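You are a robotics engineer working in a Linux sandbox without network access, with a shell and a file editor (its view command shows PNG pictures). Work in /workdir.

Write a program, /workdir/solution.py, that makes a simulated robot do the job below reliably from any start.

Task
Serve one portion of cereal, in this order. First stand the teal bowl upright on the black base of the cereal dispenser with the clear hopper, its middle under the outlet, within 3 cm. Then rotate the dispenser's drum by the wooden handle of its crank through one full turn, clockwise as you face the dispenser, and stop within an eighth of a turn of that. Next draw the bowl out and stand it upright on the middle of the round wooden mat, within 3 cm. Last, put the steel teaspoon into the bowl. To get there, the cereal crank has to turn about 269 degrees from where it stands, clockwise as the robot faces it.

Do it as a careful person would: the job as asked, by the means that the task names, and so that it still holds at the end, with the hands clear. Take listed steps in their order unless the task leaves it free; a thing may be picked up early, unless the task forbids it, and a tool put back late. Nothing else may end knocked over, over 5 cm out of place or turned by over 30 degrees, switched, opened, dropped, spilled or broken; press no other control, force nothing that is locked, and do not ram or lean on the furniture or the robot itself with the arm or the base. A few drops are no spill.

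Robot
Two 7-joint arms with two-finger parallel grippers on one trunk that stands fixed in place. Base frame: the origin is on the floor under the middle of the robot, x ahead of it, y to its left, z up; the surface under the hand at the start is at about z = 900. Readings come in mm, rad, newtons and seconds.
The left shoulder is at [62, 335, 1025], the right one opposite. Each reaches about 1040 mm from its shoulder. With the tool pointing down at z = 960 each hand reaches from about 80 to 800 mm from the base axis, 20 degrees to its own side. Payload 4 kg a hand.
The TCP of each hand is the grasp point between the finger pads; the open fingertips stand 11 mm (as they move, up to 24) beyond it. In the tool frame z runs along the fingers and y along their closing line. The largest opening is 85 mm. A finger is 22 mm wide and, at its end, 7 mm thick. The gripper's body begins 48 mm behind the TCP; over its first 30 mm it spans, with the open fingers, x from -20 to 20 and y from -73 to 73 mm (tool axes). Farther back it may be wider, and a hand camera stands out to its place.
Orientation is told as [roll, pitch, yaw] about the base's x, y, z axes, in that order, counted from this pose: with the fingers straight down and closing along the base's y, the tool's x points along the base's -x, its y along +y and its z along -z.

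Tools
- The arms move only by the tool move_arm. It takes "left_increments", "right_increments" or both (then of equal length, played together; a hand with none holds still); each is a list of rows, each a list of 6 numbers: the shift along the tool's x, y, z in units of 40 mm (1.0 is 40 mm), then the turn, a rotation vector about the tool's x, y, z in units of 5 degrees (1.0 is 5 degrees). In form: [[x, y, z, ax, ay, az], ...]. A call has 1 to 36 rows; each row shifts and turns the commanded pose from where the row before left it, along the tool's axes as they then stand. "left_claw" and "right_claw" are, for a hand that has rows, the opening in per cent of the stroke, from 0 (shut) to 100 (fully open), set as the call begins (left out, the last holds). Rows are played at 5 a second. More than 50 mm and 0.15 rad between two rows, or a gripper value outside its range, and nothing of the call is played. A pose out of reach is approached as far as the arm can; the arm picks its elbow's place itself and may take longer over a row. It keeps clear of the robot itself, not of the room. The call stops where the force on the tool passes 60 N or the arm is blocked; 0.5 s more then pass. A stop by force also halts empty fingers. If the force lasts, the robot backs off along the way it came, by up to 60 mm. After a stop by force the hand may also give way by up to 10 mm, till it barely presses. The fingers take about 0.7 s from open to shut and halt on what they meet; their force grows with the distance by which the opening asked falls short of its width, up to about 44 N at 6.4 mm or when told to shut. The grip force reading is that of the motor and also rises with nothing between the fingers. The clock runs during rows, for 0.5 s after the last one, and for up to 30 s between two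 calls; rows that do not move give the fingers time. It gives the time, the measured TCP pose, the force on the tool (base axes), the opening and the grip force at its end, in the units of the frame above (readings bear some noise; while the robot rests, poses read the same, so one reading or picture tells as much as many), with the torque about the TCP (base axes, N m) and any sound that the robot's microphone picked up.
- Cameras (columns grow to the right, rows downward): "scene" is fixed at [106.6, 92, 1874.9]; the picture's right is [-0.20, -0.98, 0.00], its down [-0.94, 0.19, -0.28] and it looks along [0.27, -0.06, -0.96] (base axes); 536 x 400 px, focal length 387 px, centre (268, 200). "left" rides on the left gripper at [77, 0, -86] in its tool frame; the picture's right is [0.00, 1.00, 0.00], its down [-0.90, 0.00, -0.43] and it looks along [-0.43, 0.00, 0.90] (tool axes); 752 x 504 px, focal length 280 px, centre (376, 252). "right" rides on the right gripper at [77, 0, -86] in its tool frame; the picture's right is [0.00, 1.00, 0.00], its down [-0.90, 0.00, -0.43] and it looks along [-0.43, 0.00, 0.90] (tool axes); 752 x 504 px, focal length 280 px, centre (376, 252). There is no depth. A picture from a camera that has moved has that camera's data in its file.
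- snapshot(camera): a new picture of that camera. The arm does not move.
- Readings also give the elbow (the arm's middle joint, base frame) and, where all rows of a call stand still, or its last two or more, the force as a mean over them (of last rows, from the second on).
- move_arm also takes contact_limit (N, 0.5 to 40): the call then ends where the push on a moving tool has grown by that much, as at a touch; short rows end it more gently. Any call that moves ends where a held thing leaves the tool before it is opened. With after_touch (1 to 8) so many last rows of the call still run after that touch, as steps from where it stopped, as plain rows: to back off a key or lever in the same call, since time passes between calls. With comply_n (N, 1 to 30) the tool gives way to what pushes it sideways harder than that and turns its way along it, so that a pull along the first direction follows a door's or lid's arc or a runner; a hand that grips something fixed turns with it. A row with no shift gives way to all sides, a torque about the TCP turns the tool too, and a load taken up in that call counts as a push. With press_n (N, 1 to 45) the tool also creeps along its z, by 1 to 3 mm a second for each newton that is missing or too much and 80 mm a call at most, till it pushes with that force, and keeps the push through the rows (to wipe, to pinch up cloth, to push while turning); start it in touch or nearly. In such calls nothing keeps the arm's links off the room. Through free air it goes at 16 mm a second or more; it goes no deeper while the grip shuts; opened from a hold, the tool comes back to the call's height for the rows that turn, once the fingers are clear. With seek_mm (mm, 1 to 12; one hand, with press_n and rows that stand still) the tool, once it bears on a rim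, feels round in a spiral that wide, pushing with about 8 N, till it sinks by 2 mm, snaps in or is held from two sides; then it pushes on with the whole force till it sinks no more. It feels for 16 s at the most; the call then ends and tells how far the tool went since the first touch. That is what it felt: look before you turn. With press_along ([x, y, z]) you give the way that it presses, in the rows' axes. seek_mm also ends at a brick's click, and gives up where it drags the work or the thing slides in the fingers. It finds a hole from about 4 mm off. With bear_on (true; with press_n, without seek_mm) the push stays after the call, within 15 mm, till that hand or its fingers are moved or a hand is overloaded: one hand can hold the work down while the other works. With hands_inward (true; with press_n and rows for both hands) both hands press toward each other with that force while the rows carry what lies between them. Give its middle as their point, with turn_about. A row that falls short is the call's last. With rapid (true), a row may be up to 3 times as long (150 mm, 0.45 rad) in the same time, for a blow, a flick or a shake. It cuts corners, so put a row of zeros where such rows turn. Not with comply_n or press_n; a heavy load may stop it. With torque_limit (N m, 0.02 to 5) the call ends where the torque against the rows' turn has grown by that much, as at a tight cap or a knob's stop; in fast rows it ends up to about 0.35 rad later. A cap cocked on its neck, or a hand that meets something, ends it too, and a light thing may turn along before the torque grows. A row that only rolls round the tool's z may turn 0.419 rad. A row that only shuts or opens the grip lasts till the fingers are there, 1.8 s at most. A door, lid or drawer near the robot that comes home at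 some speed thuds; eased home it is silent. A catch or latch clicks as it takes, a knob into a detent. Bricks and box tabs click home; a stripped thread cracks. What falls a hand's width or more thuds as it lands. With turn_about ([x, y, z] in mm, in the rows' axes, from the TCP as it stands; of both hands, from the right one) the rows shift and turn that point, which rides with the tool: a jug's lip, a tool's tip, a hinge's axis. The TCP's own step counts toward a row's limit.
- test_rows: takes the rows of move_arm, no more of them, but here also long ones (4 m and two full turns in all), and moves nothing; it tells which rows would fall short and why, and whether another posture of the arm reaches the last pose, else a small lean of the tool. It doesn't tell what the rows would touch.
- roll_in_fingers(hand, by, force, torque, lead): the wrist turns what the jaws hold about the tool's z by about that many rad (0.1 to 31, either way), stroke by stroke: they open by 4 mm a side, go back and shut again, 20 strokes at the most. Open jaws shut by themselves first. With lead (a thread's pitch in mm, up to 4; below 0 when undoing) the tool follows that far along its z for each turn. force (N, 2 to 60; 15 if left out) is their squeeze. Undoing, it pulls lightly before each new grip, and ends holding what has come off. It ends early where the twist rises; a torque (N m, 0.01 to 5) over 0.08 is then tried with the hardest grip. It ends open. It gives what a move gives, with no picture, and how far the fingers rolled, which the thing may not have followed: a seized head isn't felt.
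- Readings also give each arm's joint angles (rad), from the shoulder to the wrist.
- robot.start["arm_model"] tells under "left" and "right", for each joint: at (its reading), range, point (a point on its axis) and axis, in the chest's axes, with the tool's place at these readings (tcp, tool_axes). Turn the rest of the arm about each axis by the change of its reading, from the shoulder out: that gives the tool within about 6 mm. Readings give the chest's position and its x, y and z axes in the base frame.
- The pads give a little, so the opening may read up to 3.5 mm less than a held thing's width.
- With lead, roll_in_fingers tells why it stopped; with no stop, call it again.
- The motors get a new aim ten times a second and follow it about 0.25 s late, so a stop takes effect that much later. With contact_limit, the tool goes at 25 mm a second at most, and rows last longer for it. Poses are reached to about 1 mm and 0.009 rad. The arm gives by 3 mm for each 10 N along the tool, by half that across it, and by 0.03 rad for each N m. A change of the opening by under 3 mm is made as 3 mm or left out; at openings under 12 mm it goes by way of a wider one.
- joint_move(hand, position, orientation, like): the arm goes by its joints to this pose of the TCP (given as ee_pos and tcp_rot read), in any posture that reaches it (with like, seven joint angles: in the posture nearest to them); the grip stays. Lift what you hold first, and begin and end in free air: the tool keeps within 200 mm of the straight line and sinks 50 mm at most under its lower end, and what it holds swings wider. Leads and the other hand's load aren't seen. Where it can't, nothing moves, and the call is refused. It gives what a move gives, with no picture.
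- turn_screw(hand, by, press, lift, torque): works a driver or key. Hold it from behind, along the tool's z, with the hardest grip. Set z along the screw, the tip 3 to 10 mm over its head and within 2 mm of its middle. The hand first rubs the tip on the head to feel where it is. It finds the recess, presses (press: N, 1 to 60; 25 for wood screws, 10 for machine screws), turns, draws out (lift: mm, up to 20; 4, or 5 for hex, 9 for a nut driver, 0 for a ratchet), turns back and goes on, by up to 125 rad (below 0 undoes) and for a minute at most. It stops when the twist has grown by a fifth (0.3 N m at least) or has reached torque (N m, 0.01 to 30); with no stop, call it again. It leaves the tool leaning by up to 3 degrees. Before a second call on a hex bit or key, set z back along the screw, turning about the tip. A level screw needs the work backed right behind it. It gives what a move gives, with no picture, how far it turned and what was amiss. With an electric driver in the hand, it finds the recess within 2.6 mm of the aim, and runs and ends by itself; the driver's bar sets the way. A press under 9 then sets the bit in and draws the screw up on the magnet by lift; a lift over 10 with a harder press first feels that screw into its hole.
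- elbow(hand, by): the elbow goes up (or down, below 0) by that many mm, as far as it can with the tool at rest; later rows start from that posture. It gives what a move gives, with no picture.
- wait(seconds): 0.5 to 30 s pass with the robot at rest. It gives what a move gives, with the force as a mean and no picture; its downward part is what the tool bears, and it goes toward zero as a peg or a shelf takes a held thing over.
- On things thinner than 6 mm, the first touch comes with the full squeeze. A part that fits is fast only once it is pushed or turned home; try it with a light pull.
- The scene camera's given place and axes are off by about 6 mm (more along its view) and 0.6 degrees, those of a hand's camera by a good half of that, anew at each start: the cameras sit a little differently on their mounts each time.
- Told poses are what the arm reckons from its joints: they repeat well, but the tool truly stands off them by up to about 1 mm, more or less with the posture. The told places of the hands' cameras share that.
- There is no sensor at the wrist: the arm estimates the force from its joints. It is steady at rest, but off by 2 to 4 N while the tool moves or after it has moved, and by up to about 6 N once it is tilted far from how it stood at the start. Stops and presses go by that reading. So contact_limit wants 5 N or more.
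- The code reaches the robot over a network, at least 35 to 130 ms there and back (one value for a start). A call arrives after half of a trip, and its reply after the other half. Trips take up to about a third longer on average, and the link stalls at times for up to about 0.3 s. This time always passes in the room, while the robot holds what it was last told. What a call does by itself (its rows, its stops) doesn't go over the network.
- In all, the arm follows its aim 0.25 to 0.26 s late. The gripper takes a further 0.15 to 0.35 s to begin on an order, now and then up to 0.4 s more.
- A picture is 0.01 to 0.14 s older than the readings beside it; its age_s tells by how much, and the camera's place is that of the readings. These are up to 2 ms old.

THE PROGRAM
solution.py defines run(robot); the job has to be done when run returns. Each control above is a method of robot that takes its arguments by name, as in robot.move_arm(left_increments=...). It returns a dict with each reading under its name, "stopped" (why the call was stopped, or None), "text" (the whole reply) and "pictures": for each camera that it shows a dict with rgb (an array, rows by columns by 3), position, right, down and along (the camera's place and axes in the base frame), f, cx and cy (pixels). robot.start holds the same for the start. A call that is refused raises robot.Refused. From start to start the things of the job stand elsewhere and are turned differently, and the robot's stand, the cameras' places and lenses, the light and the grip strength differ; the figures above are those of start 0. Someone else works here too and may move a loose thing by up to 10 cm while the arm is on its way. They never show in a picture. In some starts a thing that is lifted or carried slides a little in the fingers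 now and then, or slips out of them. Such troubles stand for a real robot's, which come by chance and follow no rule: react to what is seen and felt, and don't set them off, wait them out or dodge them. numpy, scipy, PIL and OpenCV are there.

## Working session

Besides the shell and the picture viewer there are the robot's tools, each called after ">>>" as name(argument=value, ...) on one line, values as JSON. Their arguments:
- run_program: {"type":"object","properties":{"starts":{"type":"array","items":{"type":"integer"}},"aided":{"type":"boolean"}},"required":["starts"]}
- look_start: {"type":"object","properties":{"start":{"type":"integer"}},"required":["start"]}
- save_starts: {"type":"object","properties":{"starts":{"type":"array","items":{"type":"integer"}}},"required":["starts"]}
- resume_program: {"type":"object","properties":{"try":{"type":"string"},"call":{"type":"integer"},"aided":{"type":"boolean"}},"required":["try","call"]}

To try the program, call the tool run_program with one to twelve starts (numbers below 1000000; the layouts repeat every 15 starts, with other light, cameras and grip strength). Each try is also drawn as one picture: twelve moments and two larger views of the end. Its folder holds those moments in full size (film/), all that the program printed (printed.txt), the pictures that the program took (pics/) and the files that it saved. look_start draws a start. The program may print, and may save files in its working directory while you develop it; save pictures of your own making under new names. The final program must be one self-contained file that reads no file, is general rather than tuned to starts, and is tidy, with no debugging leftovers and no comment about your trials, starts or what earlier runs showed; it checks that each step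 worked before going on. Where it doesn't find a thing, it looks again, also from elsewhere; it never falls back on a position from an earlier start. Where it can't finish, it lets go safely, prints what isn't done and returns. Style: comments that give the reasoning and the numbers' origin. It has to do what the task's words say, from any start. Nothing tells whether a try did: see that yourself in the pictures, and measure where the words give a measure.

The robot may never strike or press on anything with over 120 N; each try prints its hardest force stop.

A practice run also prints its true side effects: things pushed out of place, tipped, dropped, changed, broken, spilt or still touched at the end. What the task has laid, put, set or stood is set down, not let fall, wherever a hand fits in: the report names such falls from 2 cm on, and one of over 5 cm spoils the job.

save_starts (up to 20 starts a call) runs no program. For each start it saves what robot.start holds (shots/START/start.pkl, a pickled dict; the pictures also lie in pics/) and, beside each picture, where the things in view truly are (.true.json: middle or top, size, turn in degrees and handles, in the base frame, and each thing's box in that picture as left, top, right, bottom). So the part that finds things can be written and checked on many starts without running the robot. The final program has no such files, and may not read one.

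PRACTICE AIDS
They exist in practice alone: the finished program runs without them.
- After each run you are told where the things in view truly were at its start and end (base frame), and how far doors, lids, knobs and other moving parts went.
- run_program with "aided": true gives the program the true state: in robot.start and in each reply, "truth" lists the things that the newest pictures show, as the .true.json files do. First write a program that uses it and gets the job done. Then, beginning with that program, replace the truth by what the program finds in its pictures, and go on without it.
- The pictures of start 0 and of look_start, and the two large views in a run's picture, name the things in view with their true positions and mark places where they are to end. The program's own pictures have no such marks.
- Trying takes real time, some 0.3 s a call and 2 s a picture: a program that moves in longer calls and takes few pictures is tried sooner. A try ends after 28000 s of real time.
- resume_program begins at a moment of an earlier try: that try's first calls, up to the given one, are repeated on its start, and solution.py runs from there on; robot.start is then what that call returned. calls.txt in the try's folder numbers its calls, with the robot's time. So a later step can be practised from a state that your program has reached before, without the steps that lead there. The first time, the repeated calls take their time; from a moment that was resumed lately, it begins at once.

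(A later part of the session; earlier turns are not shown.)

```bash
cd /workdir; cat src/b2_fit.py src/b3_spoon.py src/b4_eyes.py
```

```text
# ------------------------------------------------------------------ finding things

def agreement(views, colour, points):
    """For a table of points, the colour's mean over the views that see them.

    Only where a thing truly is do views from different places agree on its colour. A point that
    only a few views see counts for less.
    """
    total = count = 0
    for view in views:
        values, free = view.sample(view.feature(colour), view.project(points))
        total, count = total + values * free, count + free
    return (total / np.maximum(count, 0.6 * len(views))).astype(np.float32)


def match_shape(image, step, distance, inside, outside, yaw=0.0):
    """Everywhere, an image's mean within a shape less its mean around it.

    distance(x, y) is the distance from the shape's outline, below 0 within; inside and outside
    are ranges of it.
    """
    reach = np.arange(-int(240 / step), int(240 / step) + 1) * step
    x, y = np.meshgrid(reach, reach, indexing="ij")
    off = distance(x * cos(yaw) + y * sin(yaw), y * cos(yaw) - x * sin(yaw))
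    masks = [(low < off) & (off <= high) for low, high in (inside, outside)]
    kernel = masks[0] / masks[0].sum() - masks[1] / masks[1].sum()
    return cv2.filter2D(image, -1, kernel, borderType=cv2.BORDER_CONSTANT)


def disc(radius):
    return lambda x, y: np.hypot(x, y) - radius


def box(front, back, half):
    return lambda x, y: np.maximum(np.maximum(front - x, x - back), abs(y) - half)


def best_place(grid, scores):
    index = np.unravel_index(scores.argmax(), scores.shape)
    return scores[index], grid[index]


class Part(NamedTuple):
    """A convex part of a thing, for fitting its outline."""

    colour: str
    points: Callable  # from the fit's numbers to points whose hull the part is
    cover: str = ""  # colour of what may hide it
    trusted: int = 1000  # the outline counts only where it runs through so many first points


def outline_edges(view, part, points, window):
    """Where a part's outline truly runs in a view, sought within window mm of where it is expected.

    Gives, for the edges found, the weights that make their model points of the part's points, their
    outward normals and their pixels; then the number of stations at which an edge was sought.
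    """
    pixels = view.project(points)
    if pixels.min() < -2000 or pixels.max() > 2500:
        return None
    corners = cv2.convexHull(pixels.astype(np.float32), returnPoints=False)[:, 0]
    sides = np.roll(pixels[corners], -1, 0) - pixels[corners]
    lengths = np.linalg.norm(sides, axis=1)
    ends = np.cumsum(lengths)
    stations = np.arange(0.5, ends[-1], max(3, ends[-1] / 120))
    side, rows = np.searchsorted(ends, stations), np.arange(len(stations))
    first, second = corners[side], corners[(side + 1) % len(corners)]
    # Half-way in the picture lies, in space, toward the nearer end.
    depths = carry(np.linalg.inv(view.pose), points)[:, 2]
    rest = (ends[side] - stations) / lengths[side]
    share = rest / depths[first] / (rest / depths[first] + (1 - rest) / depths[second])
    weights = np.zeros((len(stations), len(points)))
    weights[rows, first], weights[rows, second] = share, 1 - share
    places, along = view.project(weights @ points), sides[side] / lengths[side, None]
    normals = along[:, ::-1] * [1, -1]

    reach = 2 + int(window * view.focal / depths.mean())
    offsets = np.arange(-reach - 3, reach + 4)
    # Each profile across the outline is a mean of five, which evens out the counter's speckles.
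    table = (places[:, None, None] + offsets[:, None, None] * normals[:, None, None]
             + np.linspace(-3, 3, 5)[:, None] * along[:, None, None]).reshape(len(rows), -1, 2)
    values, free = view.sample(view.feature(part.colour), table)
    if part.cover:
        free &= view.sample(view.feature(part.cover), table)[0] < 0.2
    free[weights[:, :part.trusted].sum(1) < 0.8] = False
    profiles, free = values.reshape(len(rows), -1, 5).mean(2), free.reshape(len(rows), -1, 5).all(2)
    drops = cv2.filter2D(profiles, -1, np.array([[0.3, 0.4, 0.3, 0, -0.3, -0.4, -0.3]]))[:, 3:-3]
    free = cv2.erode(free.astype(np.uint8), np.ones((1, 7), np.uint8))[:, 3:-3] > 0
    # Of two edges alike, the nearer is taken.
    best = (drops * free * (1 - 0.4 * (offsets[3:-3] / reach) ** 2)).argmax(1)
    inner = np.clip(best, 1, 2 * reach - 1)
    found = (best == inner) & (drops[rows, best] > 0.17) & free[rows, inner - 1] & free[rows, inner + 1]
    moved = best - reach + np.clip(peak_offset(*(drops[rows, inner + k] for k in (-1, 0, 1))), -1, 1)
    return weights[found], normals[found], (places + moved[:, None] * normals)[found], free[:, reach].sum()


def fit_outlines(views, parts, spreads, windows, least=15):
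    """The numbers that bring the parts' outlines onto the pictures' edges, in ever narrower windows.

    The numbers start at 0 and are expected within their spreads. The result is None unless each
    part has the least number of edges, and a third of those sought, within 1.5 pixels.
    """
    scaled = np.zeros(len(spreads))
    for window in windows:
        found = [(index, view, *edges) for index, part in enumerate(parts) for view in views
                 if (edges := outline_edges(view, part, part.points(scaled * spreads), window))]

        def misses(scaled):
            models = [part.points(scaled * spreads) for part in parts]
            return [((view.project(weights @ models[index]) - pixels) * normals).sum(1)
                    for index, view, weights, normals, pixels, _ in found]

        def misfit(scaled):
            # The arc tangent caps what a wrong edge can pull. The spreads settle what the
            # pictures leave open; they count double, as neighbouring edges err alike.
            cap = max(0.7, window / 4)
            return np.concatenate([*(cap * np.arctan(miss / cap) for miss in misses(scaled)), 2 * scaled])

        scaled = least_squares(misfit, scaled, max_nfev=15).x
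    close, sought = np.zeros((2, len(parts)))
    for (index, *_, count), miss in zip(found, misses(scaled)):
        close[index] += (abs(miss) < 1.5).sum()
        sought[index] += count
    log('fit', parts[0].colour, close, (close / np.maximum(sought, 1)).round(2), (scaled * spreads).round(2))
    return scaled * spreads if (close >= np.maximum(least, sought / 3)).all() else None


# The bowl's colour ends 1.3 mm inside its rounded lip. Its lower wall mirrors the counter, so only
# the rim's edge can be trusted.
BOWL_POINTS = np.vstack([ring(RIM_R - 1.3, RIM_Z - 1.3, 64)] + [ring(radius, z, 48) for radius, z in BOWL[:-1]])
MAT_POINTS = np.vstack([ring(MAT_R, z, 48) for z in (0, -MAT_Z)])
# The base's top edge is rounded, which takes 3 mm off its outline.
BASE_POINTS = np.array(list(itertools.product((BASE_FRONT, BASE_BACK), (-BASE_HALF, BASE_HALF), (0, BASE_Z - 3))))


def handle_points(angle):
    return np.vstack([handle_place(angle, x) + ring(radius, 0, 16)[:, ::-1]
                      for x, radius in zip((HANDLE_END, HANDLE_ROOT), HANDLE_RADII)])


# ------------------------------------------------------------------ the spoon's look

def round_kernel(size):
    return cv2.getStructuringElement(cv2.MORPH_ELLIPSE, (int(size) | 1,) * 2)


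def spoon_kernels(yaw, step):
    """Weights for the three edge layers of a SpoonMap, for a spoon with its middle at the centre.

    Edges count for it where they follow its outline, and against it where they cross its handle;
    each is weighed against the counter around.
    """
    reach = np.arange(-int(90 / step), int(90 / step) + 1) * step
    a, b = np.meshgrid(reach, reach, indexing="ij")
    x, y = a * cos(yaw) + b * sin(yaw) + SPOON_LENGTH / 2, b * cos(yaw) - a * sin(yaw)
    head = (np.hypot(2 * x / HEAD_LENGTH - 1, 2 * y / HEAD_WIDTH) - 1) * (HEAD_LENGTH + HEAD_WIDTH) / 4
    off = np.minimum(head, box(HEAD_LENGTH - 5, SPOON_LENGTH, STEM_WIDTH / 2)(x, y))
    outline, around = np.exp(-(off / max(step, 1.5)) ** 2 / 2), (5 < off) & (off < 14)

    def contrast(inner, part):
        return inner * part / (inner * part).sum() - around * part / (around * part).sum()

    stem, end = (HEAD_LENGTH < x) & (x < SPOON_LENGTH - 3), x >= SPOON_LENGTH - 3
    along = contrast(outline, stem) + contrast(outline, x <= HEAD_LENGTH) + 0.15 * contrast(outline, end)
    across = -contrast(off < -1.5, stem)
    directed = along * np.exp(2j * np.arctan2(*np.gradient(off)[::-1])) + across * np.exp(2j * yaw)
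    return directed.real, directed.imag, across


class SpoonMap:
    """Views laid onto a grid on the counter and merged, to seek the spoon in.

    Its steel mirrors the room and may be of any brightness. What tells it from the speckled counter
    is the run of its edges and the lamp's image in its head.
    """

    def __init__(self, views, pose, x_range, y_range, step):
        self.pose, self.grid, self.step = pose, level_grid(x_range, y_range, SPOON_Z, step), step
        grid, layers, weights = carry(pose, self.grid), [], []
        for view in views:
            logs, free = view.sample(view.logs(), view.project(grid))
            grey = logs.mean(2)
            weights.append(cv2.erode(free.astype(np.uint8), None) / np.maximum(view.footprint(grid), 1.5) ** 2)
            # The slope is squared as a complex number, so that light-dark and dark-light read alike.
            x, y = np.gradient(blur(grey, 0.8), step)
            edges = (x + 1j * y) ** 2 / (x * x + y * y + 0.015 ** 2)
            # Speckles are up to 13 mm wide, the lamp's image up to 26.
            even = blur(cv2.morphologyEx(grey, cv2.MORPH_CLOSE, round_kernel(13 / step)), 2 / step)
            glint = cv2.morphologyEx(even, cv2.MORPH_TOPHAT, round_kernel(28 / step))
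            glint = ramp(cv2.dilate(glint, round_kernel(26 / step)), 0.12, 0.35)
            plain = ramp(blur(logs[..., 2] - logs[..., 0], 3 / step), 0.4, 0.15)
            grain = blur(grey, 2 / step) - blur(grey, 5 / step)
            grain /= np.sqrt(blur(grain ** 2, 4 / step) + 1e-4)
            layers.append([edges.real, edges.imag, abs(edges) - 0.7, glint, plain, grain])
        layers, weights = np.array(layers), np.array(weights)
        *self.edges, self.glint, self.plain, _ = (weights[:, None] * layers).sum(0) / (weights.sum(0) + 1e-3)
        # Only on the counter itself do different views show the same speckles.
        grains = weights * layers[:, -1]
        self.counter = ((grains.sum(0) ** 2 - (grains ** 2).sum(0))
                        / (weights.sum(0) ** 2 - (weights ** 2).sum(0) + 1e-3))

    def outline(self, yaw):
        """For each place of the spoon's middle, how well the edges fit."""
        return sum(cv2.filter2D(layer, -1, kernel, borderType=cv2.BORDER_CONSTANT)
                   for layer, kernel in zip(self.edges, spoon_kernels(yaw, self.step)))

    def setting(self, yaw):
        """For each place, how far the head glints, the spoon has no colour and lies on the counter."""
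        def mean(layer, xs, y):
            places = carry(turn(UP, yaw), [[x - SPOON_LENGTH / 2, y, 0] for x in xs])[:, :2]
            return sum(np.roll(layer, -place, (0, 1)) for place in np.rint(places / self.step).astype(int)) / len(xs)

        whole = range(10, int(SPOON_LENGTH), 15)
        counter = blur(self.counter, 5 / self.step)
        return ((0.15 + mean(self.glint, (15, 28), 0)) * ramp(mean(self.plain, whole, 0), 0.5, 0.9)
                * ramp(np.minimum(mean(counter, whole, 22), mean(counter, whole, -22)), 0, 0.2))

    def best(self, rate, yaws, count=1):
        """The best (score, pose) pairs that lie apart from each other; rate(yaw) gives the scores."""
        scores, turned = np.full((2, *self.grid.shape[:2]), -1.0)
        for yaw in yaws:
            rated = rate(yaw)
            turned[rated > scores] = yaw
            scores = np.maximum(scores, rated)
        found = []
        for _ in range(count):
            score, place = best_place(self.grid, scores)
            middle = self.pose @ standing(*place[:2], 0, turned.flat[scores.argmax()])
            found.append((score, middle @ shift(-SPOON_LENGTH / 2, 0, 0)))
            scores[np.linalg.norm(self.grid - place, axis=2) < 60] = -1
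        return found
# ------------------------------------------------------------------ the eyes

class Eyes:
    """Takes pictures and finds the things in them. What is not found is given as None.

    Most finders take a guess to fit from; without one they first search the whole counter.
    """

    def __init__(self, robot, room, arms):
        self.robot, self.room, self.arms = robot, room, arms
        self.cameras = {side: Camera() for side in ("left", "right", "scene")}

    def look(self, *sides):
        """New views from these cameras, or from all."""
        return [View(self.robot.snapshot(camera=side)["pictures"][side], self.cameras[side], self.arms, side)
                for side in sides or self.cameras]

    def counter(self, height, step=4.0):
        return level_grid(*COUNTER, self.room.top + height, step)

    def dispenser(self, views, guess=None):
        """The dispenser's pose and its crank's angle."""
        if guess is None:
            # The cereal in the hopper tells where it stands, the base and the handle how it is turned.
            grid = self.counter(BASE_Z)
            dark = agreement(views, "dark", grid)
            cereal = blur(agreement(views, "wood", self.counter(235)), 5)
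            candidates = []
            for yaw in np.radians(range(0, 360, 5)):
                base = match_shape(dark, 4, box(BASE_FRONT, BASE_BACK, BASE_HALF), (-50, -4), (4, 24), yaw)
                score, (x, y, _) = best_place(grid, base + 0.5 * cereal)
                pose = standing(x, y, self.room.top, yaw)
                candidates.append((score + 0.2 * self.handle(views, pose)[0], pose))
            guess = max(candidates, key=lambda candidate: candidate[0])[1]

        def pose(numbers):
            return guess @ standing(numbers[0], numbers[1], 0, numbers[2])

        base = Part("dark", lambda numbers: carry(pose(numbers), BASE_POINTS), cover="teal")
        numbers = fit_outlines(views, [base], [15, 15, 0.1], (20, 8, 4))
        if numbers is None:
            return None
        guess = pose(numbers)
        angle = self.handle(views, guess)[1]
        handle = Part("wood", lambda numbers: carry(pose(numbers), handle_points(angle + numbers[3])))
        numbers = fit_outlines(views, [base, handle], [5, 5, 0.03, 0.2], (5, 3))
        return None if numbers is None else (pose(numbers), angle + numbers[3])

    def handle(self, views, dispenser):
        """How well the crank's handle shows at its likeliest angle, and that angle."""
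        angles = np.radians(range(0, 360, 5))
        axes = np.array([[handle_place(angle, x) for x in np.linspace(HANDLE_END, HANDLE_ROOT, 8)]
                         for angle in angles])
        spots = axes[:, :, None] + ring(6, 0, 6)[:, ::-1]
        scores = agreement(views, "wood", carry(dispenser, spots.reshape(len(angles), -1, 3))).mean(1)
        return scores.max(), angles[scores.argmax()]

    def bowl(self, views, guess=None):
        """The pose of a bowl that stands upright or, having slipped onto an edge, leans."""
        if guess is None:
            grid = self.counter(RIM_Z)
            scores = match_shape(agreement(views, "teal", grid), 4, disc(RIM_R), (-30, -3), (8, 30))
            guess = shift(*best_place(grid, scores)[1] - [0, 0, RIM_Z - 5])
        rim = guess @ shift(0, 0, RIM_Z)
        bowl = self.fit_bowl(views, guess, rim, [25, 25, 6, 0.2, 0.2, 0], (30, 12, 5, 3))
        if bowl is not None and leaning(bowl) > radians(8):
            return bowl
        # Held near upright, the fit is surer where much of the rim is hidden.
        rim = shift(*rim[:3, 3])
        return self.fit_bowl(views, rim @ shift(0, 0, -RIM_Z), rim, [25, 25, 6, 0.03, 0.03, 0], (30, 12, 5, 3))

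    def held_bowl(self, views, guess, tool):
        """The pose of a bowl in the fingers, where it can slide and swing only between the pads."""
        return self.fit_bowl(views, guess, tool @ shift(0, 0, 11), [4, 1, 5, 0.05, 0.15, 0.05], (20, 8, 3, 2))

    def fit_bowl(self, views, guess, pivot, spreads, windows):
        def pose(numbers):
            return pivot @ small_pose(numbers) @ np.linalg.inv(pivot) @ guess

        rim = Part("teal", lambda numbers: carry(pose(numbers), BOWL_POINTS), trusted=64)
        numbers = fit_outlines(views, [rim], spreads, windows, least=30)
        return None if numbers is None else pose(numbers)

    def mat(self, views, guess=None):
        """The middle of the mat's top."""
        if guess is None:
            grid = self.counter(MAT_Z)
            scores = match_shape(agreement(views, "wood", grid), 4, disc(MAT_R), (-75, -3), (5, 30))
            guess = best_place(grid, scores)[1]
        edge = Part("wood", lambda numbers: MAT_POINTS + guess + [*numbers, 0], cover="teal")
        numbers = fit_outlines(views, [edge], [20, 20], (15, 6, 3), least=35)
        return None if numbers is None else guess + [*numbers, 0]

    def crock(self, views, yaw):
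        """The pose of the water crock, an obstacle, told by the blue band round its belly."""
        def scores(grid):
            total = 0
            for view in views:
                toward = view.pose[:3, 3] - grid
                for angle in np.arctan2(toward[..., 1], toward[..., 0]) + np.linspace(-1, 1, 7)[:, None, None]:
                    band = grid + CROCK_R * np.dstack([np.cos(angle), np.sin(angle), 0 * angle])
                    # Nothing on the robot is blue, so even the parts of a picture near it count.
                    for height, weight in ((-8, 1), (8, 1), (-19, -1), (19, -1)):
                        blue, _ = view.sample(view.feature("blue"), view.project(band + height * UP))
                        total = total + weight / 14 * blue
            return total

        grid = self.counter(CROCK_BAND_Z, 10)
        x, y, z = best_place(grid, scores(grid))[1]
        grid = level_grid((x - 15, x + 15), (y - 15, y + 15), z, 2)
        # A view that shows the whole band adds 1 to the score.
        score, (x, y, _) = best_place(grid, scores(grid))
        log('crock', score)
        return standing(x, y, self.room.top, yaw) if score > 0.8 else None

    def press(self, views, yaw):
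        """The pose of the red sandwich press, an obstacle, taken as a box with rounded corners."""
        grid = self.counter(112)
        scores = match_shape(agreement(views, "red", grid), 4, box(-115, 115, 150), (-50, -4), (4, 40), yaw)
        guess = standing(*best_place(grid, scores)[1][:2], self.room.top, yaw)
        corners = np.vstack([ring(21, z, 16) + [x, y, 0] for x in (-87, 96) for y in (-128, 128) for z in (16, 112)])

        def pose(numbers):
            return guess @ standing(numbers[0], numbers[1], 0, numbers[2])

        body = Part("red", lambda numbers: carry(pose(numbers), corners))
        numbers = fit_outlines(views, [body], [30, 30, 0.1], (40, 15, 6, 3))
        return None if numbers is None else pose(numbers)

    def spoon_candidates(self, views):
        """The likeliest (score, pose) pairs for a spoon lying before or beside the dispenser."""
        chart = SpoonMap(views, self.room.dispenser, (-500, 180), (-560, 520), 2.0)
        return chart.best(lambda yaw: chart.outline(yaw) * chart.setting(yaw), np.radians(range(0, 360, 5)), 6)

    def spoon(self, views, guess):
        """The pose of a spoon that lies near a guess, from close by."""
        chart = SpoonMap(views, guess, (-50, SPOON_LENGTH + 50), (-50, 50), 1.0)
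        (score, pose), = chart.best(chart.outline, np.radians(range(-14, 15, 2)))
        log('spoon near', score, (np.linalg.inv(guess) @ pose)[:2, 3].round(1), carry(pose, [74, 0, 0]).round(1))
        # The spoon scores 1 to 1.6, chance patterns in the bare counter 0.5 to 0.8.
        return pose if score > 0.88 else None

    def fallen_spoon(self, views, earlier, earlier_spoon, place):
        """The pose of a spoon near a place where like views did not show it before.

        A fall can leave it standing on edge, its axis 9 mm up. Its outline then tells nothing,
        not even which end is the head, but it still hides a line of the counter's speckles.
        """
        top, step = self.room.top, 2.0
        grid = level_grid(*((middle - 190, middle + 190) for middle in place[:2]), top + 9, step)
        x, y, _ = np.moveaxis(carry(np.linalg.inv(earlier_spoon), grid), 2, 0)
        elsewhere = box(0, SPOON_LENGTH, 0)(x, y) > HEAD_WIDTH
        total = count = 0
        for pair in zip(views, earlier):
            eye = pair[0].pose[:3, 3]
            behind = eye + (grid - eye) * (eye[2] - top) / (eye[2] - top - 9)
            change, bare = 0, elsewhere
            for view, sign in zip(pair, (1, -1)):
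                pixels = view.project(behind)
                grey, free = view.sample(view.logs().mean(2), pixels)
                colour = view.sample(np.maximum(view.feature("teal"), view.feature("wood")), pixels)[0]
                change, bare = change + sign * grey, bare & free & (cv2.dilate(colour, None) < 0.5)
            # Light and shade change over wider patches than the spoon's.
            change = blur(change, 0.5) - blur(change * bare, 5) / (blur(bare.astype(np.float32), 5) + 1e-3)
            total, count = total + bare * ramp(abs(change), 0.04, 0.2), count + bare
        change, found = (total / np.maximum(count, 2)).astype(np.float32), []
        for yaw in np.radians(range(0, 180, 3)):
            scores = match_shape(change, step, box(3, SPOON_LENGTH - 3, 0), (-1, 2.5), (7, 16), yaw)
            score, (x, y, _) = best_place(grid, scores)
            found.append((score, standing(x, y, top, yaw)))
        score, pose = max(found, key=lambda candidate: candidate[0])
        log('fallen', score, carry(pose, [74, 0, 0]).round(), math.degrees(heading(pose)))
        # On edge the spoon scores about 0.5, the edges of other things under 0.3.
        return pose if score > 0.36 else None

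    def spoon_in_bowl(self, view, bowl):
        """Whether the spoon's handle crosses the bowl's wall, as a line on which nothing is fully teal.

        The lamps' images on the wall are too small for that: 15 mm against the line's 30. The
        bare wall reads over 0.65, the handle 0, or up to 0.45 where it mirrors the wall.
        """
        line = np.array([[-x, 0, -x / 2] for x in np.linspace(2, 32, 16)])
        table = np.array([carry(bowl @ turn(UP, azimuth) @ standing(RIM_R - 2, 0, RIM_Z + 2, skew), line)
                          for azimuth in np.radians(range(0, 360, 2)) for skew in np.radians(range(-30, 31, 10))])
        teal, free = view.sample(view.feature("teal"), view.project(table))
        log('stripe', np.where(free, teal, 1).max(1).min())
        return np.where(free, teal, 1).max(1).min() < 0.5
```

```bash
cd /workdir; cat src/c_arm.py src/z_debug.py src/z_exp.py
```

```text
# ------------------------------------------------------------------ room and arms

def hand_balls(gap):
    """Balls (x, y, z, radius) in the tool frame that cover the hand behind its finger pads."""
    balls = [(-43, 0, -105, 26), (82, 0, -103, 27)]  # the box at its back and the camera
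    balls += [(0, 0, -z, 41) for z in range(118, 310, 32)]
    for side in (-1, 1):
        balls += [(0, side * (gap / 2 + 13), -22, 16), (0, side * (gap / 4 + 39), -46, 14),
                  (0, side * (gap / 9 + 54), -70, 11), (0, side * 22, -78, 22),
                  (62, side * 24, -158, 27)]
    return np.array(balls, float)


class Room:
    """What is known of the things, and how far a set of balls keeps from them."""

    def __init__(self):
        self.top = 900.0  # height of the counter, as the task gives it, until it is measured
        self.dispenser = self.crock = self.press = None  # poses on the counter
        self.crank = None  # angle of the handle
        self.bowl = self.mat = None  # middle of the bowl's foot and of the mat's top

    @property
    def front(self):
        """The direction in which the dispenser faces."""
        return heading(self.dispenser) + pi

    def blocks(self, with_bowl):
        """Upright blocks: frame, x range, y range, z range and a radius that rounds them out."""
        blocks = [(shift(-33, 0, 0), 0, 0, 0, 0, 0, 1700, 35),  # the robot's own mast and head
                  (shift(-10, 0, 0), -30, 30, -90, 90, 1520, 1700, 30)]
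        if self.dispenser is not None:
            _, y, z = handle_place(self.crank, 0)
            blocks += [(self.dispenser, *block) for block in (
                (BASE_FRONT, BASE_BACK, -BASE_HALF, BASE_HALF, 0, BASE_Z, 0),
                (-30, 117, -30, 30, 136, 195, 8),  # drum housing
                (0, 0, 0, 0, 115, 136, 26),  # outlet
                (HANDLE_ROOT, -38, -13, 13, AXLE_Z - 13, AXLE_Z + 13, 0),  # hub
                (HANDLE_END, HANDLE_ROOT, y - 11, y + 11, z - 11, z + 11, 0),
                (100, 125, -19, 19, 0, 195, 0),  # post
                (0, 0, 0, 0, 195, 222, 48), (0, 0, 0, 0, 222, 360, 65))]  # hopper
        if self.crock is not None:
            blocks += [(self.crock, *block) for block in (
                (0, 0, 0, 0, 130, 362, 112), (-85, 85, -85, 85, 0, 130, 12),  # body and legs
                (-165, -100, 0, 0, 155, 255, 14))]  # spigot
        if self.press is not None:
            blocks += [(self.press, *block) for block in (
                (-120, 120, -135, 135, 0, 120, 15), (-157, -120, -95, 95, 75, 97, 15))]
        if with_bowl and self.bowl is not None:
            blocks.append((shift(*self.bowl), 0, 0, 0, 0, 0, RIM_Z, RIM_R))
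        return blocks

    def clearance(self, centres, radii, with_bowl=True):
        """The least clearance of a set of balls, or of each of several sets."""
        least = centres[..., 2] - self.top
        for pose, x0, x1, y0, y1, z0, z1, rounding in self.blocks(with_bowl):
            local = (centres - pose[:3, 3]) @ pose[:3, :3]
            out = np.maximum(np.maximum([x0, y0, z0] - local, local - [x1, y1, z1]), 0)
            flat = np.maximum(np.hypot(out[..., 0], out[..., 1]) - rounding, 0)
            least = np.minimum(least, np.hypot(flat, out[..., 2]))
        return (least - radii).min(-1)

    def along(self, poses, balls, with_bowl=True):
        """For each pose, the clearance of balls (x, y, z, radius) that ride on it."""
        poses = np.array(poses)
        centres = balls[:, :3] @ poses[:, :3, :3].transpose(0, 2, 1) + poses[:, None, :3, 3]
        return self.clearance(centres, balls[:, 3], with_bowl)

    def sweep(self, poses, balls, with_bowl=True):
        return self.along(poses, balls, with_bowl).min()


class Arm:
    """One arm: its kinematics, its readings and its moves, all by poses in the base frame."""

    DOWN = np.diag([-1.0, 1.0, -1.0])  # the tool's axes at roll = pitch = yaw = 0
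    LINK_BALLS = 16  # so many of the arm's balls, the first ones, cover upper arm and forearm

    def __init__(self, robot, side):
        self.robot, self.side = robot, side
        self.sign = 1 if side == "left" else -1
        model, chest = robot.start["arm_model"][side], np.array(robot.start["chest position"])
        self.zero, self.limits = np.array(model["at"]), np.array(model["range"])
        self.limits[3, 0] = 0.25  # the elbow is kept from stretching out
        self.points = np.array(model["point"]) + chest
        self.axes = np.array([unit(axis) for axis in model["axis"]])
        self.tool = frame(model["tcp"] + chest, model["tool_axes"][2], model["tool_axes"][0])
        self.read(robot.start)

    def read(self, reply):
        self.pose = shift(*reply[self.side + "_ee_pos"])
        angles = reply[self.side + "_tcp_rot"]
        self.pose[:3, :3] = Rotation.from_euler("xyz", angles).as_matrix() @ self.DOWN
        self.joints = np.array(reply[self.side + "_joint angles"])
        self.gap = reply[self.side + "_finger_gap"]

    def chain(self, joints):
        """The tool's pose, and a point on each joint's axis with that axis."""
        pose, points, axes = np.eye(4), [], []
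        for point, axis, angle in zip(self.points, self.axes, joints - self.zero):
            points.append(carry(pose, point))
            axes.append(pose[:3, :3] @ axis)
            pose = pose @ shift(*point) @ turn(axis, angle) @ shift(*-point)
        return pose @ self.tool, np.array(points), np.array(axes)

    def balls(self, joints):
        """Centres and radii of balls that cover the whole arm, fingertips included."""
        pose, points, _ = self.chain(joints)
        links = np.vstack([np.linspace(points[1], points[3], 9),
                           np.linspace(points[3], points[5], 7)])
        hand = np.vstack([hand_balls(self.gap), [0, 0, 0, 28]])
        return (np.vstack([links, carry(pose, hand[:, :3])]),
                np.concatenate([np.full(len(links), 50.0), hand[:, 3]]))

    def margin(self, joints):
        return min((joints - self.limits[:, 0]).min(), (self.limits[:, 1] - joints).min())

    def crossing(self, place):
        """A cost for reaching over to the other arm's side, where that arm is in the way."""
        return max(0, -self.sign * place[1]) / 150

    def solve(self, joints, target):
        """Joints near these that reach the target (damped least squares), or None.

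        Like the robot's own controller, it keeps the elbow from swivelling about the line from
        shoulder to wrist.
        """
        for _ in range(12):
            pose, points, axes = self.chain(joints)
            # 300 mm, the length of the hand, weigh as much as one rad; the elbow a tenth of that.
            error = np.concatenate([(target - pose)[:3, 3] / 300,
                                    rotation_vector(target[:3, :3] @ pose[:3, :3].T), [0]])
            if np.linalg.norm(error) < 0.004:
                return joints
            sideways = unit(np.cross(points[5] - points[1], points[3] - points[1]))
            swivel = np.cross(axes, points[3] - points) @ sideways * (np.arange(7) < 3) / 3000
            slopes = np.vstack([np.cross(axes, pose[:3, 3] - points).T / 300, axes.T, swivel])
            joints = joints + np.linalg.solve(slopes.T @ slopes + 1e-3 * np.eye(7), slopes.T @ error)
        return None

    def postures(self, target):
        """Postures for a pose with the elbow up or outward, the most comfortable first."""
        shoulder = self.points[1]
        upper, fore, hand = np.linalg.norm(
            np.diff([*self.points[[1, 3, 5]], self.tool[:3, 3]], axis=0), axis=1)
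        wrist = carry(target, [0, 0, -hand])
        reach = np.linalg.norm(wrist - shoulder)
        if not upper - fore < reach < upper + fore - 10:
            return []
        line = frame(shoulder, wrist - shoulder, UP)
        along = (reach ** 2 + upper ** 2 - fore ** 2) / (2 * reach)
        height = math.sqrt(upper ** 2 - along ** 2)
        found = []
        for swivel in np.radians([4, -20, 25, -45, 50]):
            # Shoulder and wrist are taken as ball joints (z-y-z angles), good to about 0.05 rad.
            elbow = carry(line, [height * cos(swivel), -self.sign * height * sin(swivel), along])
            first, second = unit(elbow - shoulder), unit(wrist - elbow)
            hinge = np.cross(first, second)
            upper_axes = frame(elbow, first, np.cross(hinge, first))[:3, :3]
            fore_axes = frame(elbow, second, np.cross(hinge, second))[:3, :3]
            ends = [Rotation.from_matrix(axes).as_euler("ZYZ")
                    for axes in (upper_axes, fore_axes.T @ target[:3, :3] * [-1, -1, 1])]
            for a, b in itertools.product(*((end, wrap(end * [1, -1, 1] + [pi, 0, pi])) for end in ends)):
                joints = np.array([-a[0], a[1], a[2], math.acos(first @ second), *b])
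                joints[::2] *= self.sign
                if self.margin(joints) > 0.1:
                    effort = 0.2 * abs(joints - self.joints).max() + 0.5 * abs(swivel) + 0.1 * abs(a[2])
                    found.append((effort - min(self.margin(joints), 0.5), joints))
        return [joints for _, joints in sorted(found, key=lambda item: item[0])]

    def follow(self, joints, poses, margin):
        """The postures along a path, or None if a joint comes within the margin of its limit."""
        track = []
        for pose in poses:
            joints = self.solve(joints, pose)
            if joints is None or self.margin(joints) < margin:
                return None
            track.append(joints)
        return track

    def swing(self, joints):
        """Go by the joints into this posture; False if the robot refuses to."""
        pose = self.chain(joints)[0]
        angles = Rotation.from_matrix(pose[:3, :3] @ self.DOWN).as_euler("xyz")
        try:
            reply = self.robot.joint_move(hand=self.side, position=pose[:3, 3].tolist(),
                                          orientation=angles.tolist(), like=joints.tolist())
        except self.robot.Refused:
            return False
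        self.read(reply)
        if reply["stopped"]:
            raise Trouble(f"the {self.side} arm was stopped ({reply['stopped'].split(';')[0]})")
        return True

    def rows(self, poses):
        """The tool-frame increments that lead from where the tool is through the poses."""
        steps = [np.linalg.inv(a) @ b for a, b in zip([self.pose, *poses], poses)]
        return [(step[:3, 3] / 40).tolist() + (np.degrees(rotation_vector(step)) / 5).tolist()
                for step in steps]

    def reaches(self, path):
        """Whether the robot itself finds the whole path in reach; it takes 36 rows to test."""
        picks = np.unique(np.linspace(0, len(path) - 1, 36).round().astype(int))
        rows = self.rows([path[index] for index in picks])
        return len(path) == 1 or "every row is in reach" in self.robot.test_rows(
            **{self.side + "_increments": rows})["text"]

    def move(self, poses, step=35.0, gap=None, rest=2, touch=None, strict=True):
        """Go straight through the poses, then rest some rows. With touch (N), tell if it was felt."""
        poses = straight([self.pose, *poses], step, 0.13)
        rows = self.rows(poses) + [[0.0] * 6] * rest
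        options = {} if touch is None else {"contact_limit": touch}
        if gap is not None:
            options[self.side + "_claw"] = 100 * gap / STROKE
        for first in range(0, len(rows), 36):
            reply = self.robot.move_arm(**{self.side + "_increments": rows[first:first + 36]}, **options)
            self.read(reply)
            if reply["stopped"] and touch is not None:
                return True
            if reply["stopped"]:
                raise Trouble(f"the {self.side} arm was stopped ({reply['stopped'].split(';')[0]})")
        if strict and poses and np.linalg.norm((self.pose - poses[-1])[:3, 3]) > 12:
            raise Trouble(f"the {self.side} arm fell short of its aim")
        return False

    def fingers(self, gap):
        """Set the opening. Six rows and the call's end cover the gripper's 0.75 s lag and 0.7 s run."""
        self.move([], gap=gap, rest=6)




# ---- development wrapper
import json, time, sys
def log(*a):
    with open('log.txt','a') as f: print(*a,file=f)
class Spy:
    def __init__(s,r): s.r=r; s.start=r.start; s.Refused=r.Refused; s.n=0; s.t0=time.time(); s.last=r.start
    def __getattr__(s,name):
        def call(**k):
            s.n+=1
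            who=' '.join(f.f_code.co_name for f in [sys._getframe(i) for i in (3,2)])
            try: r=getattr(s.r,name)(**k)
            except s.Refused as e:
                log(s.n,name,'REFUSED',e,str(k)[:400]); raise
            if name=='snapshot':
                p=r['pictures'][k['camera']]
                with open('views.jsonl','a') as f:
                    f.write(json.dumps(dict(n=s.n,camera=k['camera'],who=who,step=getattr(log,'step',''),position=list(map(float,p['position'])),truth=r.get('truth'),
                        state={a:b for a,b in s.last.items() if a.startswith(('left_','right_')) or a=='t'}),default=lambda a:a.tolist())+'\n')
                T={t['name']:t for t in r.get('truth') or []}
                log(s.n,'snap',k['camera'],*[(n[-5:],T[n]['centre'],T[n].get('tilt',T[n].get('now'))) for n in ('cereal bowl','teaspoon') if n in T])
            elif name=='test_rows': log(s.n,'test',r['text'][:300])
            else:
                s.last=r; h=k.get('hand') or ('left' if 'left_increments' in k else 'right')
                log(s.n,name,who,h,'t',r['t'],'real',round(time.time()-s.t0),r[h+'_ee_pos'],'F',r[h+'_ft_force'],'gap',r[h+'_finger_gap'],'q',np.round(r[h+'_joint angles'],1).tolist(),
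                    ('dq %.2f'%abs(np.array(k['like'])-r[h+'_joint angles']).max()) if 'like' in k else '',(r['stopped'] or '')[:110],*[f'{a}={b}' for a,b in r.items() if 'sound' in a or 'heard' in a])
            return r
        return call
_run=run
def run(robot): _run(Spy(robot))
# ---- experiment: lets things slip on purpose
class Inject(Spy):
    def __init__(s,r,bowls,spoons):
        Spy.__init__(s,r); s.T={}; s.bowls,s.spoons=bowls,spoons; log('PLAN',bowls,spoons)
    def snapshot(s,**k):
        r=Spy.__getattr__(s,'snapshot')(**k)
        for t in r.get('truth') or []: s.T[t['name']]=t
        return r
    def move_arm(s,**k):
        call=Spy.__getattr__(s,'move_arm'); h='left' if 'left_increments' in k else 'right'; key=h+'_increments'
        job=s.job; arm=job.arms[h=='right']; room=job.room; rows=k[key]; names=[sys._getframe(i).f_code.co_name for i in (2,3,4)]
        P=[arm.pose]
        for r in rows: P.append(P[-1]@small_pose([*np.multiply(r[:3],40),*np.radians(r[3:])*5]))
        f=None
        if names[0]=='move_bowl' and 1.2<arm.gap<8 and s.bowls and room.bowl is None:
            kind,step,v=s.bowls[0]; y=np.sign(arm.pose[2,1])*50
            if step==names[1]:
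                f=[(carry(np.linalg.inv(room.dispenser)@p,[0,y,55])[0] if kind=='base' else apart(carry(p,[0,y,55]),room.mat))-v for p in P]; q=s.bowls
        if names[0]=='go' and names[2]=='serve_spoon' and 6<arm.gap<14 and s.spoons:
            f=[apart(carry(p,[0,0,24]),room.bowl)-s.spoons[0] for p in P]; q=s.spoons
        for i in range(len(rows) if f else 0):
            if f[i]*f[i+1]<0:
                log('INJECT',q.pop(0)); t=f[i]/(f[i]-f[i+1]); Z=[[0.]*6]
                call(**{key:rows[:i]+[[a*t for a in rows[i]]]})
                if q is s.bowls:
                    call(**{key:Z*6,h+'_claw':55}); call(**{key:[[0,0,-.5,0,0,0]]*2+Z}); r=call(**{key:Z*6,h+'_claw':0})
                else:
                    call(**{key:Z*4,h+'_claw':30}); call(**{key:[[0,0,-.4,0,0,0]]+Z}); r=call(**{key:Z*6,h+'_claw':0})
                return dict(r,stopped='injected slip')
        return call(**k)
_Job=Job
class Job(_Job):
    def __init__(s,robot): _Job.__init__(s,robot); robot.job=s
def run(robot):
    g=np.random.default_rng(int(abs(sum(robot.start['left_ee_pos'])+robot.start['pictures']['scene']['rgb'].mean()*100)*10))
    _run(Inject(robot,[],[round(g.uniform(92,118)),round(g.uniform(80,100))]))
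```

```bash
cd /workdir; cat dev/ev.py dev/t_d2.py; cat dev/fake.py | head -120; grep -n "spoon near\|candidates\|TROUBLE" runs/014_start82/log.txt | cut -c1-200
```

```text
"""Offline helpers: build Views from a run's pictures."""
import sys,os,json,pickle,glob,numpy as np,cv2,time
sys.path.insert(0,'/workdir/dev')
from data import *; from vis import save
src=''.join(open(f).read() for f in ['/workdir/src/a_head.py',*sorted(glob.glob('/workdir/src/b[0-9]_*.py')),'/workdir/src/c_arm.py'])
exec(compile(src,'src','exec'),globals())
RUNS=[os.path.basename(p) for p in sorted(glob.glob('/workdir/runs/013_*'))]
class R0:
    start=pickle.load(open('/workdir/shots/0/start.pkl','rb'))
class Run:
    def __init__(s,name):
        s.name=name; s.rows=run_views(name); s.arms=Arm(R0,'left'),Arm(R0,'right'); s.cams={c:Camera() for c in('left','right','scene')}
        s.T={}
        for r in s.rows[:9]:
            for t in r['truth'] or []: s.T.setdefault(t['name'],t)
    def view(s,i):
        r=s.rows[i]
        for a in s.arms: a.read(r['state'])
        v=View(pic(r['file']),s.cams[r['camera']],s.arms,r['camera']); v.T={t['name']:t for t in r['truth'] or []}; v.row=r; return v
    def calibrated(s):
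        f=f'/workdir/dev/cal_{s.name}.pkl'
        for c,(o,w) in pickle.load(open(f,'rb')).items(): s.cams[c].offset,s.cams[c].white=o,w
        return s
log=lambda *a: None
from ev import *
for n in sys.argv[1:]:
    r=Run(n).calibrated(); views=[r.view(i) for i in range(7)]; e=Eyes(None,Room(),[]); t=r.T.get('spot under the cereal dispenser')
    grid=e.counter(BASE_Z); dark=agreement(views,'dark',grid); cereal=blur(agreement(views,'wood',e.counter(235)),5); print(n[-2:],end=' ')
    for ins,out,w in (((-50,-4),(4,24),.5),((-14,-2),(2,14),.5),((-10,0),(0,10),.3),((-24,-2),(2,14),.5)):
        C=[]
        for yaw in np.radians(range(-100,101,5)):
            base=match_shape(dark,4,box(BASE_FRONT,BASE_BACK,BASE_HALF),ins,out,yaw)
            score,(x,y,_)=best_place(grid,base+w*cereal); pose=standing(x,y,900,yaw); h=e.handle(views,pose)[0]
            C.append((score+.2*h,math.degrees(yaw)-t['yaw']-90,apart((x,y),t['top'])))
        C.sort(reverse=True); print('| %.2f %3.0f %2.0f m %.2f'%(*C[0],C[0][0]-max(c[0] for c in C if abs(c[1]-C[0][1])>17)),end=' ')
    print()
"""Kinematic stand-in for robot and eyes: checks the planner offline and records the least clearance of joint moves."""
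import sys,pickle,json,os,time,numpy as np
os.makedirs('/tmp/f%d'%os.getpid(),exist_ok=True); os.chdir('/tmp/f%d'%os.getpid()); exec(open('/workdir/solution.py').read(),globals())
rng=np.random.default_rng(int(os.environ.get('SEED',0))); JIT=float(os.environ.get('JIT',0))
class Fake:
    class Refused(Exception): pass
    def __init__(s,n):
        s.start=pickle.load(open(f'/workdir/shots/{n}/start.pkl','rb')); T={}
        for c in ['scene','left','right']:
            for t in json.load(open(f'/workdir/shots/{n}/pics/000_{c}.true.json'))['things']: T.setdefault(t['name'],t)
        sp=T['crock spigot']; t=T['spot under the cereal dispenser']; yaw=radians(t['yaw']+90); F=standing(*sp['pivot'][:2],900,yaw)
        s.disp=standing(*t['top'][:2],900,yaw); s.crock=F@shift(157,0,0); s.press=F@shift(137,679,0); s.crank=radians(91.2)
        s.bowl=np.array([*T['cereal bowl']['centre'][:2],900.]); s.mat=np.array([*T['trivet']['centre'][:2],910.])
        t=T['teaspoon']; s.spoon=standing(*t['centre'][:2],900,radians(t['yaw']+180))@shift(-74,0,0)
        s.state={k:v for k,v in s.start.items() if k not in('pictures','text')}
        s.A={h:Arm(s,h) for h in ('left','right')}; s.held=None; s.least=[]; s.job=None
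        if JIT:
            def free(p,r): return s.room().clearance(np.array([p+[0,0,r+15]]),np.array([r]),False)>10 and carry(np.linalg.inv(s.disp),p)[0]<-60
            for _ in range(200):
                b=s.bowl+[*rng.uniform(-JIT,JIT,2),0]
                if free(b,72) and apart(b,s.mat)>150 and carry(np.linalg.inv(s.disp),b)[0]<-165: s.bowl=b; break
            for _ in range(200):
                p=shift(*rng.uniform(-JIT,JIT,2),0)@s.spoon@turn(UP,rng.uniform(-.4,.4)); c=carry(p,[70,0,0])
                if free(c,60) and apart(c,s.mat)>140: s.spoon=p; break
    def room(s):
        r=Room(); r.dispenser,r.crock,r.press,r.crank,r.bowl=s.disp,s.crock,s.press,s.crank,s.bowl; return r
    def put(s,h,q):
        P=s.A[h].chain(q)[0]; s.state=dict(s.state,stopped=None)
        s.state[h+'_joint angles']=q.tolist(); s.state[h+'_ee_pos']=P[:3,3].round(1).tolist(); s.state[h+'_tcp_rot']=Rotation.from_matrix(P[:3,:3]@np.diag([-1,1,-1])).as_euler('xyz').tolist(); s.A[h].read(s.state)
    def joint_move(s,hand,position,orientation,like):
        a=s.A[hand]; r=s.room()
        s.least.append((round(min(r.clearance(*a.balls(q)) for q in np.linspace(a.joints,like,25))),sys._getframe(5).f_code.co_name))
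        s.put(hand,np.array(like)); return s.state
    def test_rows(s,**k): return {'text':'every row is in reach'}
    def move_arm(s,**k):
        h='left' if 'left_increments' in k else 'right'; a=s.A[h]; P=a.pose; q=a.joints
        for r in k[h+'_increments']:
            assert np.linalg.norm(r[:3])*40<=50 and np.radians(np.linalg.norm(r[3:])*5)<=.15
            D=np.eye(4); D[:3,3]=np.array(r[:3])*40; D[:3,:3]=Rotation.from_rotvec(np.radians(r[3:])*5).as_matrix(); P=P@D
            n=a.solve(q,P); q=q if n is None else n
        s.put(h,q)
        if h+'_claw' in k:
            g=k[h+'_claw']*.85; z=a.pose[2,3]
            if g==0 and z>940: g=2.7; s.held=True
            elif g==0: g=9.5
            elif g<19: g=20; s.crank=radians(360)
            elif s.held:
                s.held=None; c=a.pose[:3,3]+(83 if a.pose[2,2]>-.85 else 69)*unit(a.pose[:3,2]*[1,1,0]); s.bowl=np.array([*c[:2],911.])
            s.state[h+'_finger_gap']=g; a.gap=g
        return s.state
class Eyes:
    def __init__(s,robot,room,arms): s.f=robot.r
    def look(s,*c): return [0]
    def dispenser(s,v,g=None): return s.f.disp,s.f.crank
    def crock(s,v,y): return s.f.crock
    def press(s,v,y): return s.f.press
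    def bowl(s,v,g=None): return shift(*s.f.bowl)
    def held_bowl(s,v,g,t): return g
    def mat(s,v,g=None): return s.f.mat
    def spoon_candidates(s,v): return [(1,s.f.spoon)]
    def spoon(s,v,g): return s.f.spoon
    def spoon_in_bowl(s,v,b): return True
calibrate=lambda v,t: t
ATTEMPTS=1
for n in map(int,sys.argv[1:]):
    if os.path.exists('log.txt'): os.remove('log.txt')
    print('==',n,end=' '); t=time.time(); f=Fake(n); run(f); L=open('log.txt').read().split('\n')
    print('   %.0f s'%(time.time()-t), len(f.least),'swings',[l[0] for l in sorted(f.least)[:4]],[l[4:] for l in L if l.startswith('way') and not (l.startswith('way 0') and int(l.split()[-1])>=60)])
273:candidates (1.05, [330.0, -206.0]) (0.99, [277.0, -462.0]) (0.85, [358.0, -688.0])
283:spoon near 1.4790898525431724 [2.  1.4] [ 328.5 -207.7  900. ]
286:spoon near 1.507165330104605 [-0. -1.] [ 327.5 -207.5  900. ]
306:TROUBLE the left arm was stopped (injected slip)
345:candidates (0.93, [364.0, -690.0]) (0.79, [584.0, -694.0]) (0.79, [391.0, 135.0])
359:spoon near 0.5935891101777242 [54.7 12.5] [ 310.2 -712.8  900. ]
360:TROUBLE the spoon is not where it was seen
403:candidates (0.49, [358.0, -690.0]) (0.44, [538.0, -692.0]) (0.67, [391.0, 137.0])
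416:TROUBLE the fingers did not shut on the spoon's handle
453:candidates (1.06, [277.0, -464.0]) (0.52, [356.0, -691.0]) (0.75, [391.0, 135.0])
463:spoon near 1.1891317553493992 [32.7 10.5] [ 279.7 -495.4  900. ]
464:TROUBLE the spoon is not where it was seen
504:candidates (0.59, [366.0, -690.0]) (0.47, [538.0, -692.0]) (0.78, [391.0, 135.0])
517:TROUBLE the fingers did not shut on the spoon's handle
554:candidates (0.47, [358.0, -691.0]) (0.71, [391.0, 137.0]) (0.71, [668.0, -692.0])
567:TROUBLE the fingers did not shut on the spoon's handle
604:candidates (0.61, [277.0, -464.0]) (0.76, [380.0, -685.0]) (0.7, [391.0, 135.0])
612:spoon near 0.5726441469793145 [26.  -5.5] [ 404.  -708.3  900. ]
613:TROUBLE the spoon is not where it was seen
650:candidates (0.58, [364.0, -690.0]) (0.76, [389.0, 135.0]) (0.43, [538.0, -692.0])
672:TROUBLE the spoon lay awkwardly and had to be laid in the open first
687:TROUBLE the bowl stands 72 mm from the mat's middle and leans 19 degrees
769:candidates (1.38, [401.0, 23.0]) (0.64, [277.0, -464.0]) (0.88, [368.0, 127.0])
775:spoon near 1.328174691085756 [4.  2.4] [401.7  19.5 900. ]
778:spoon near 1.2698393463818454 [-3.  0.] [401.1  22.4 900. ]
788:TROUBLE the left arm was stopped (stopped in row 5 (left hand): the held thing left the tool)
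```

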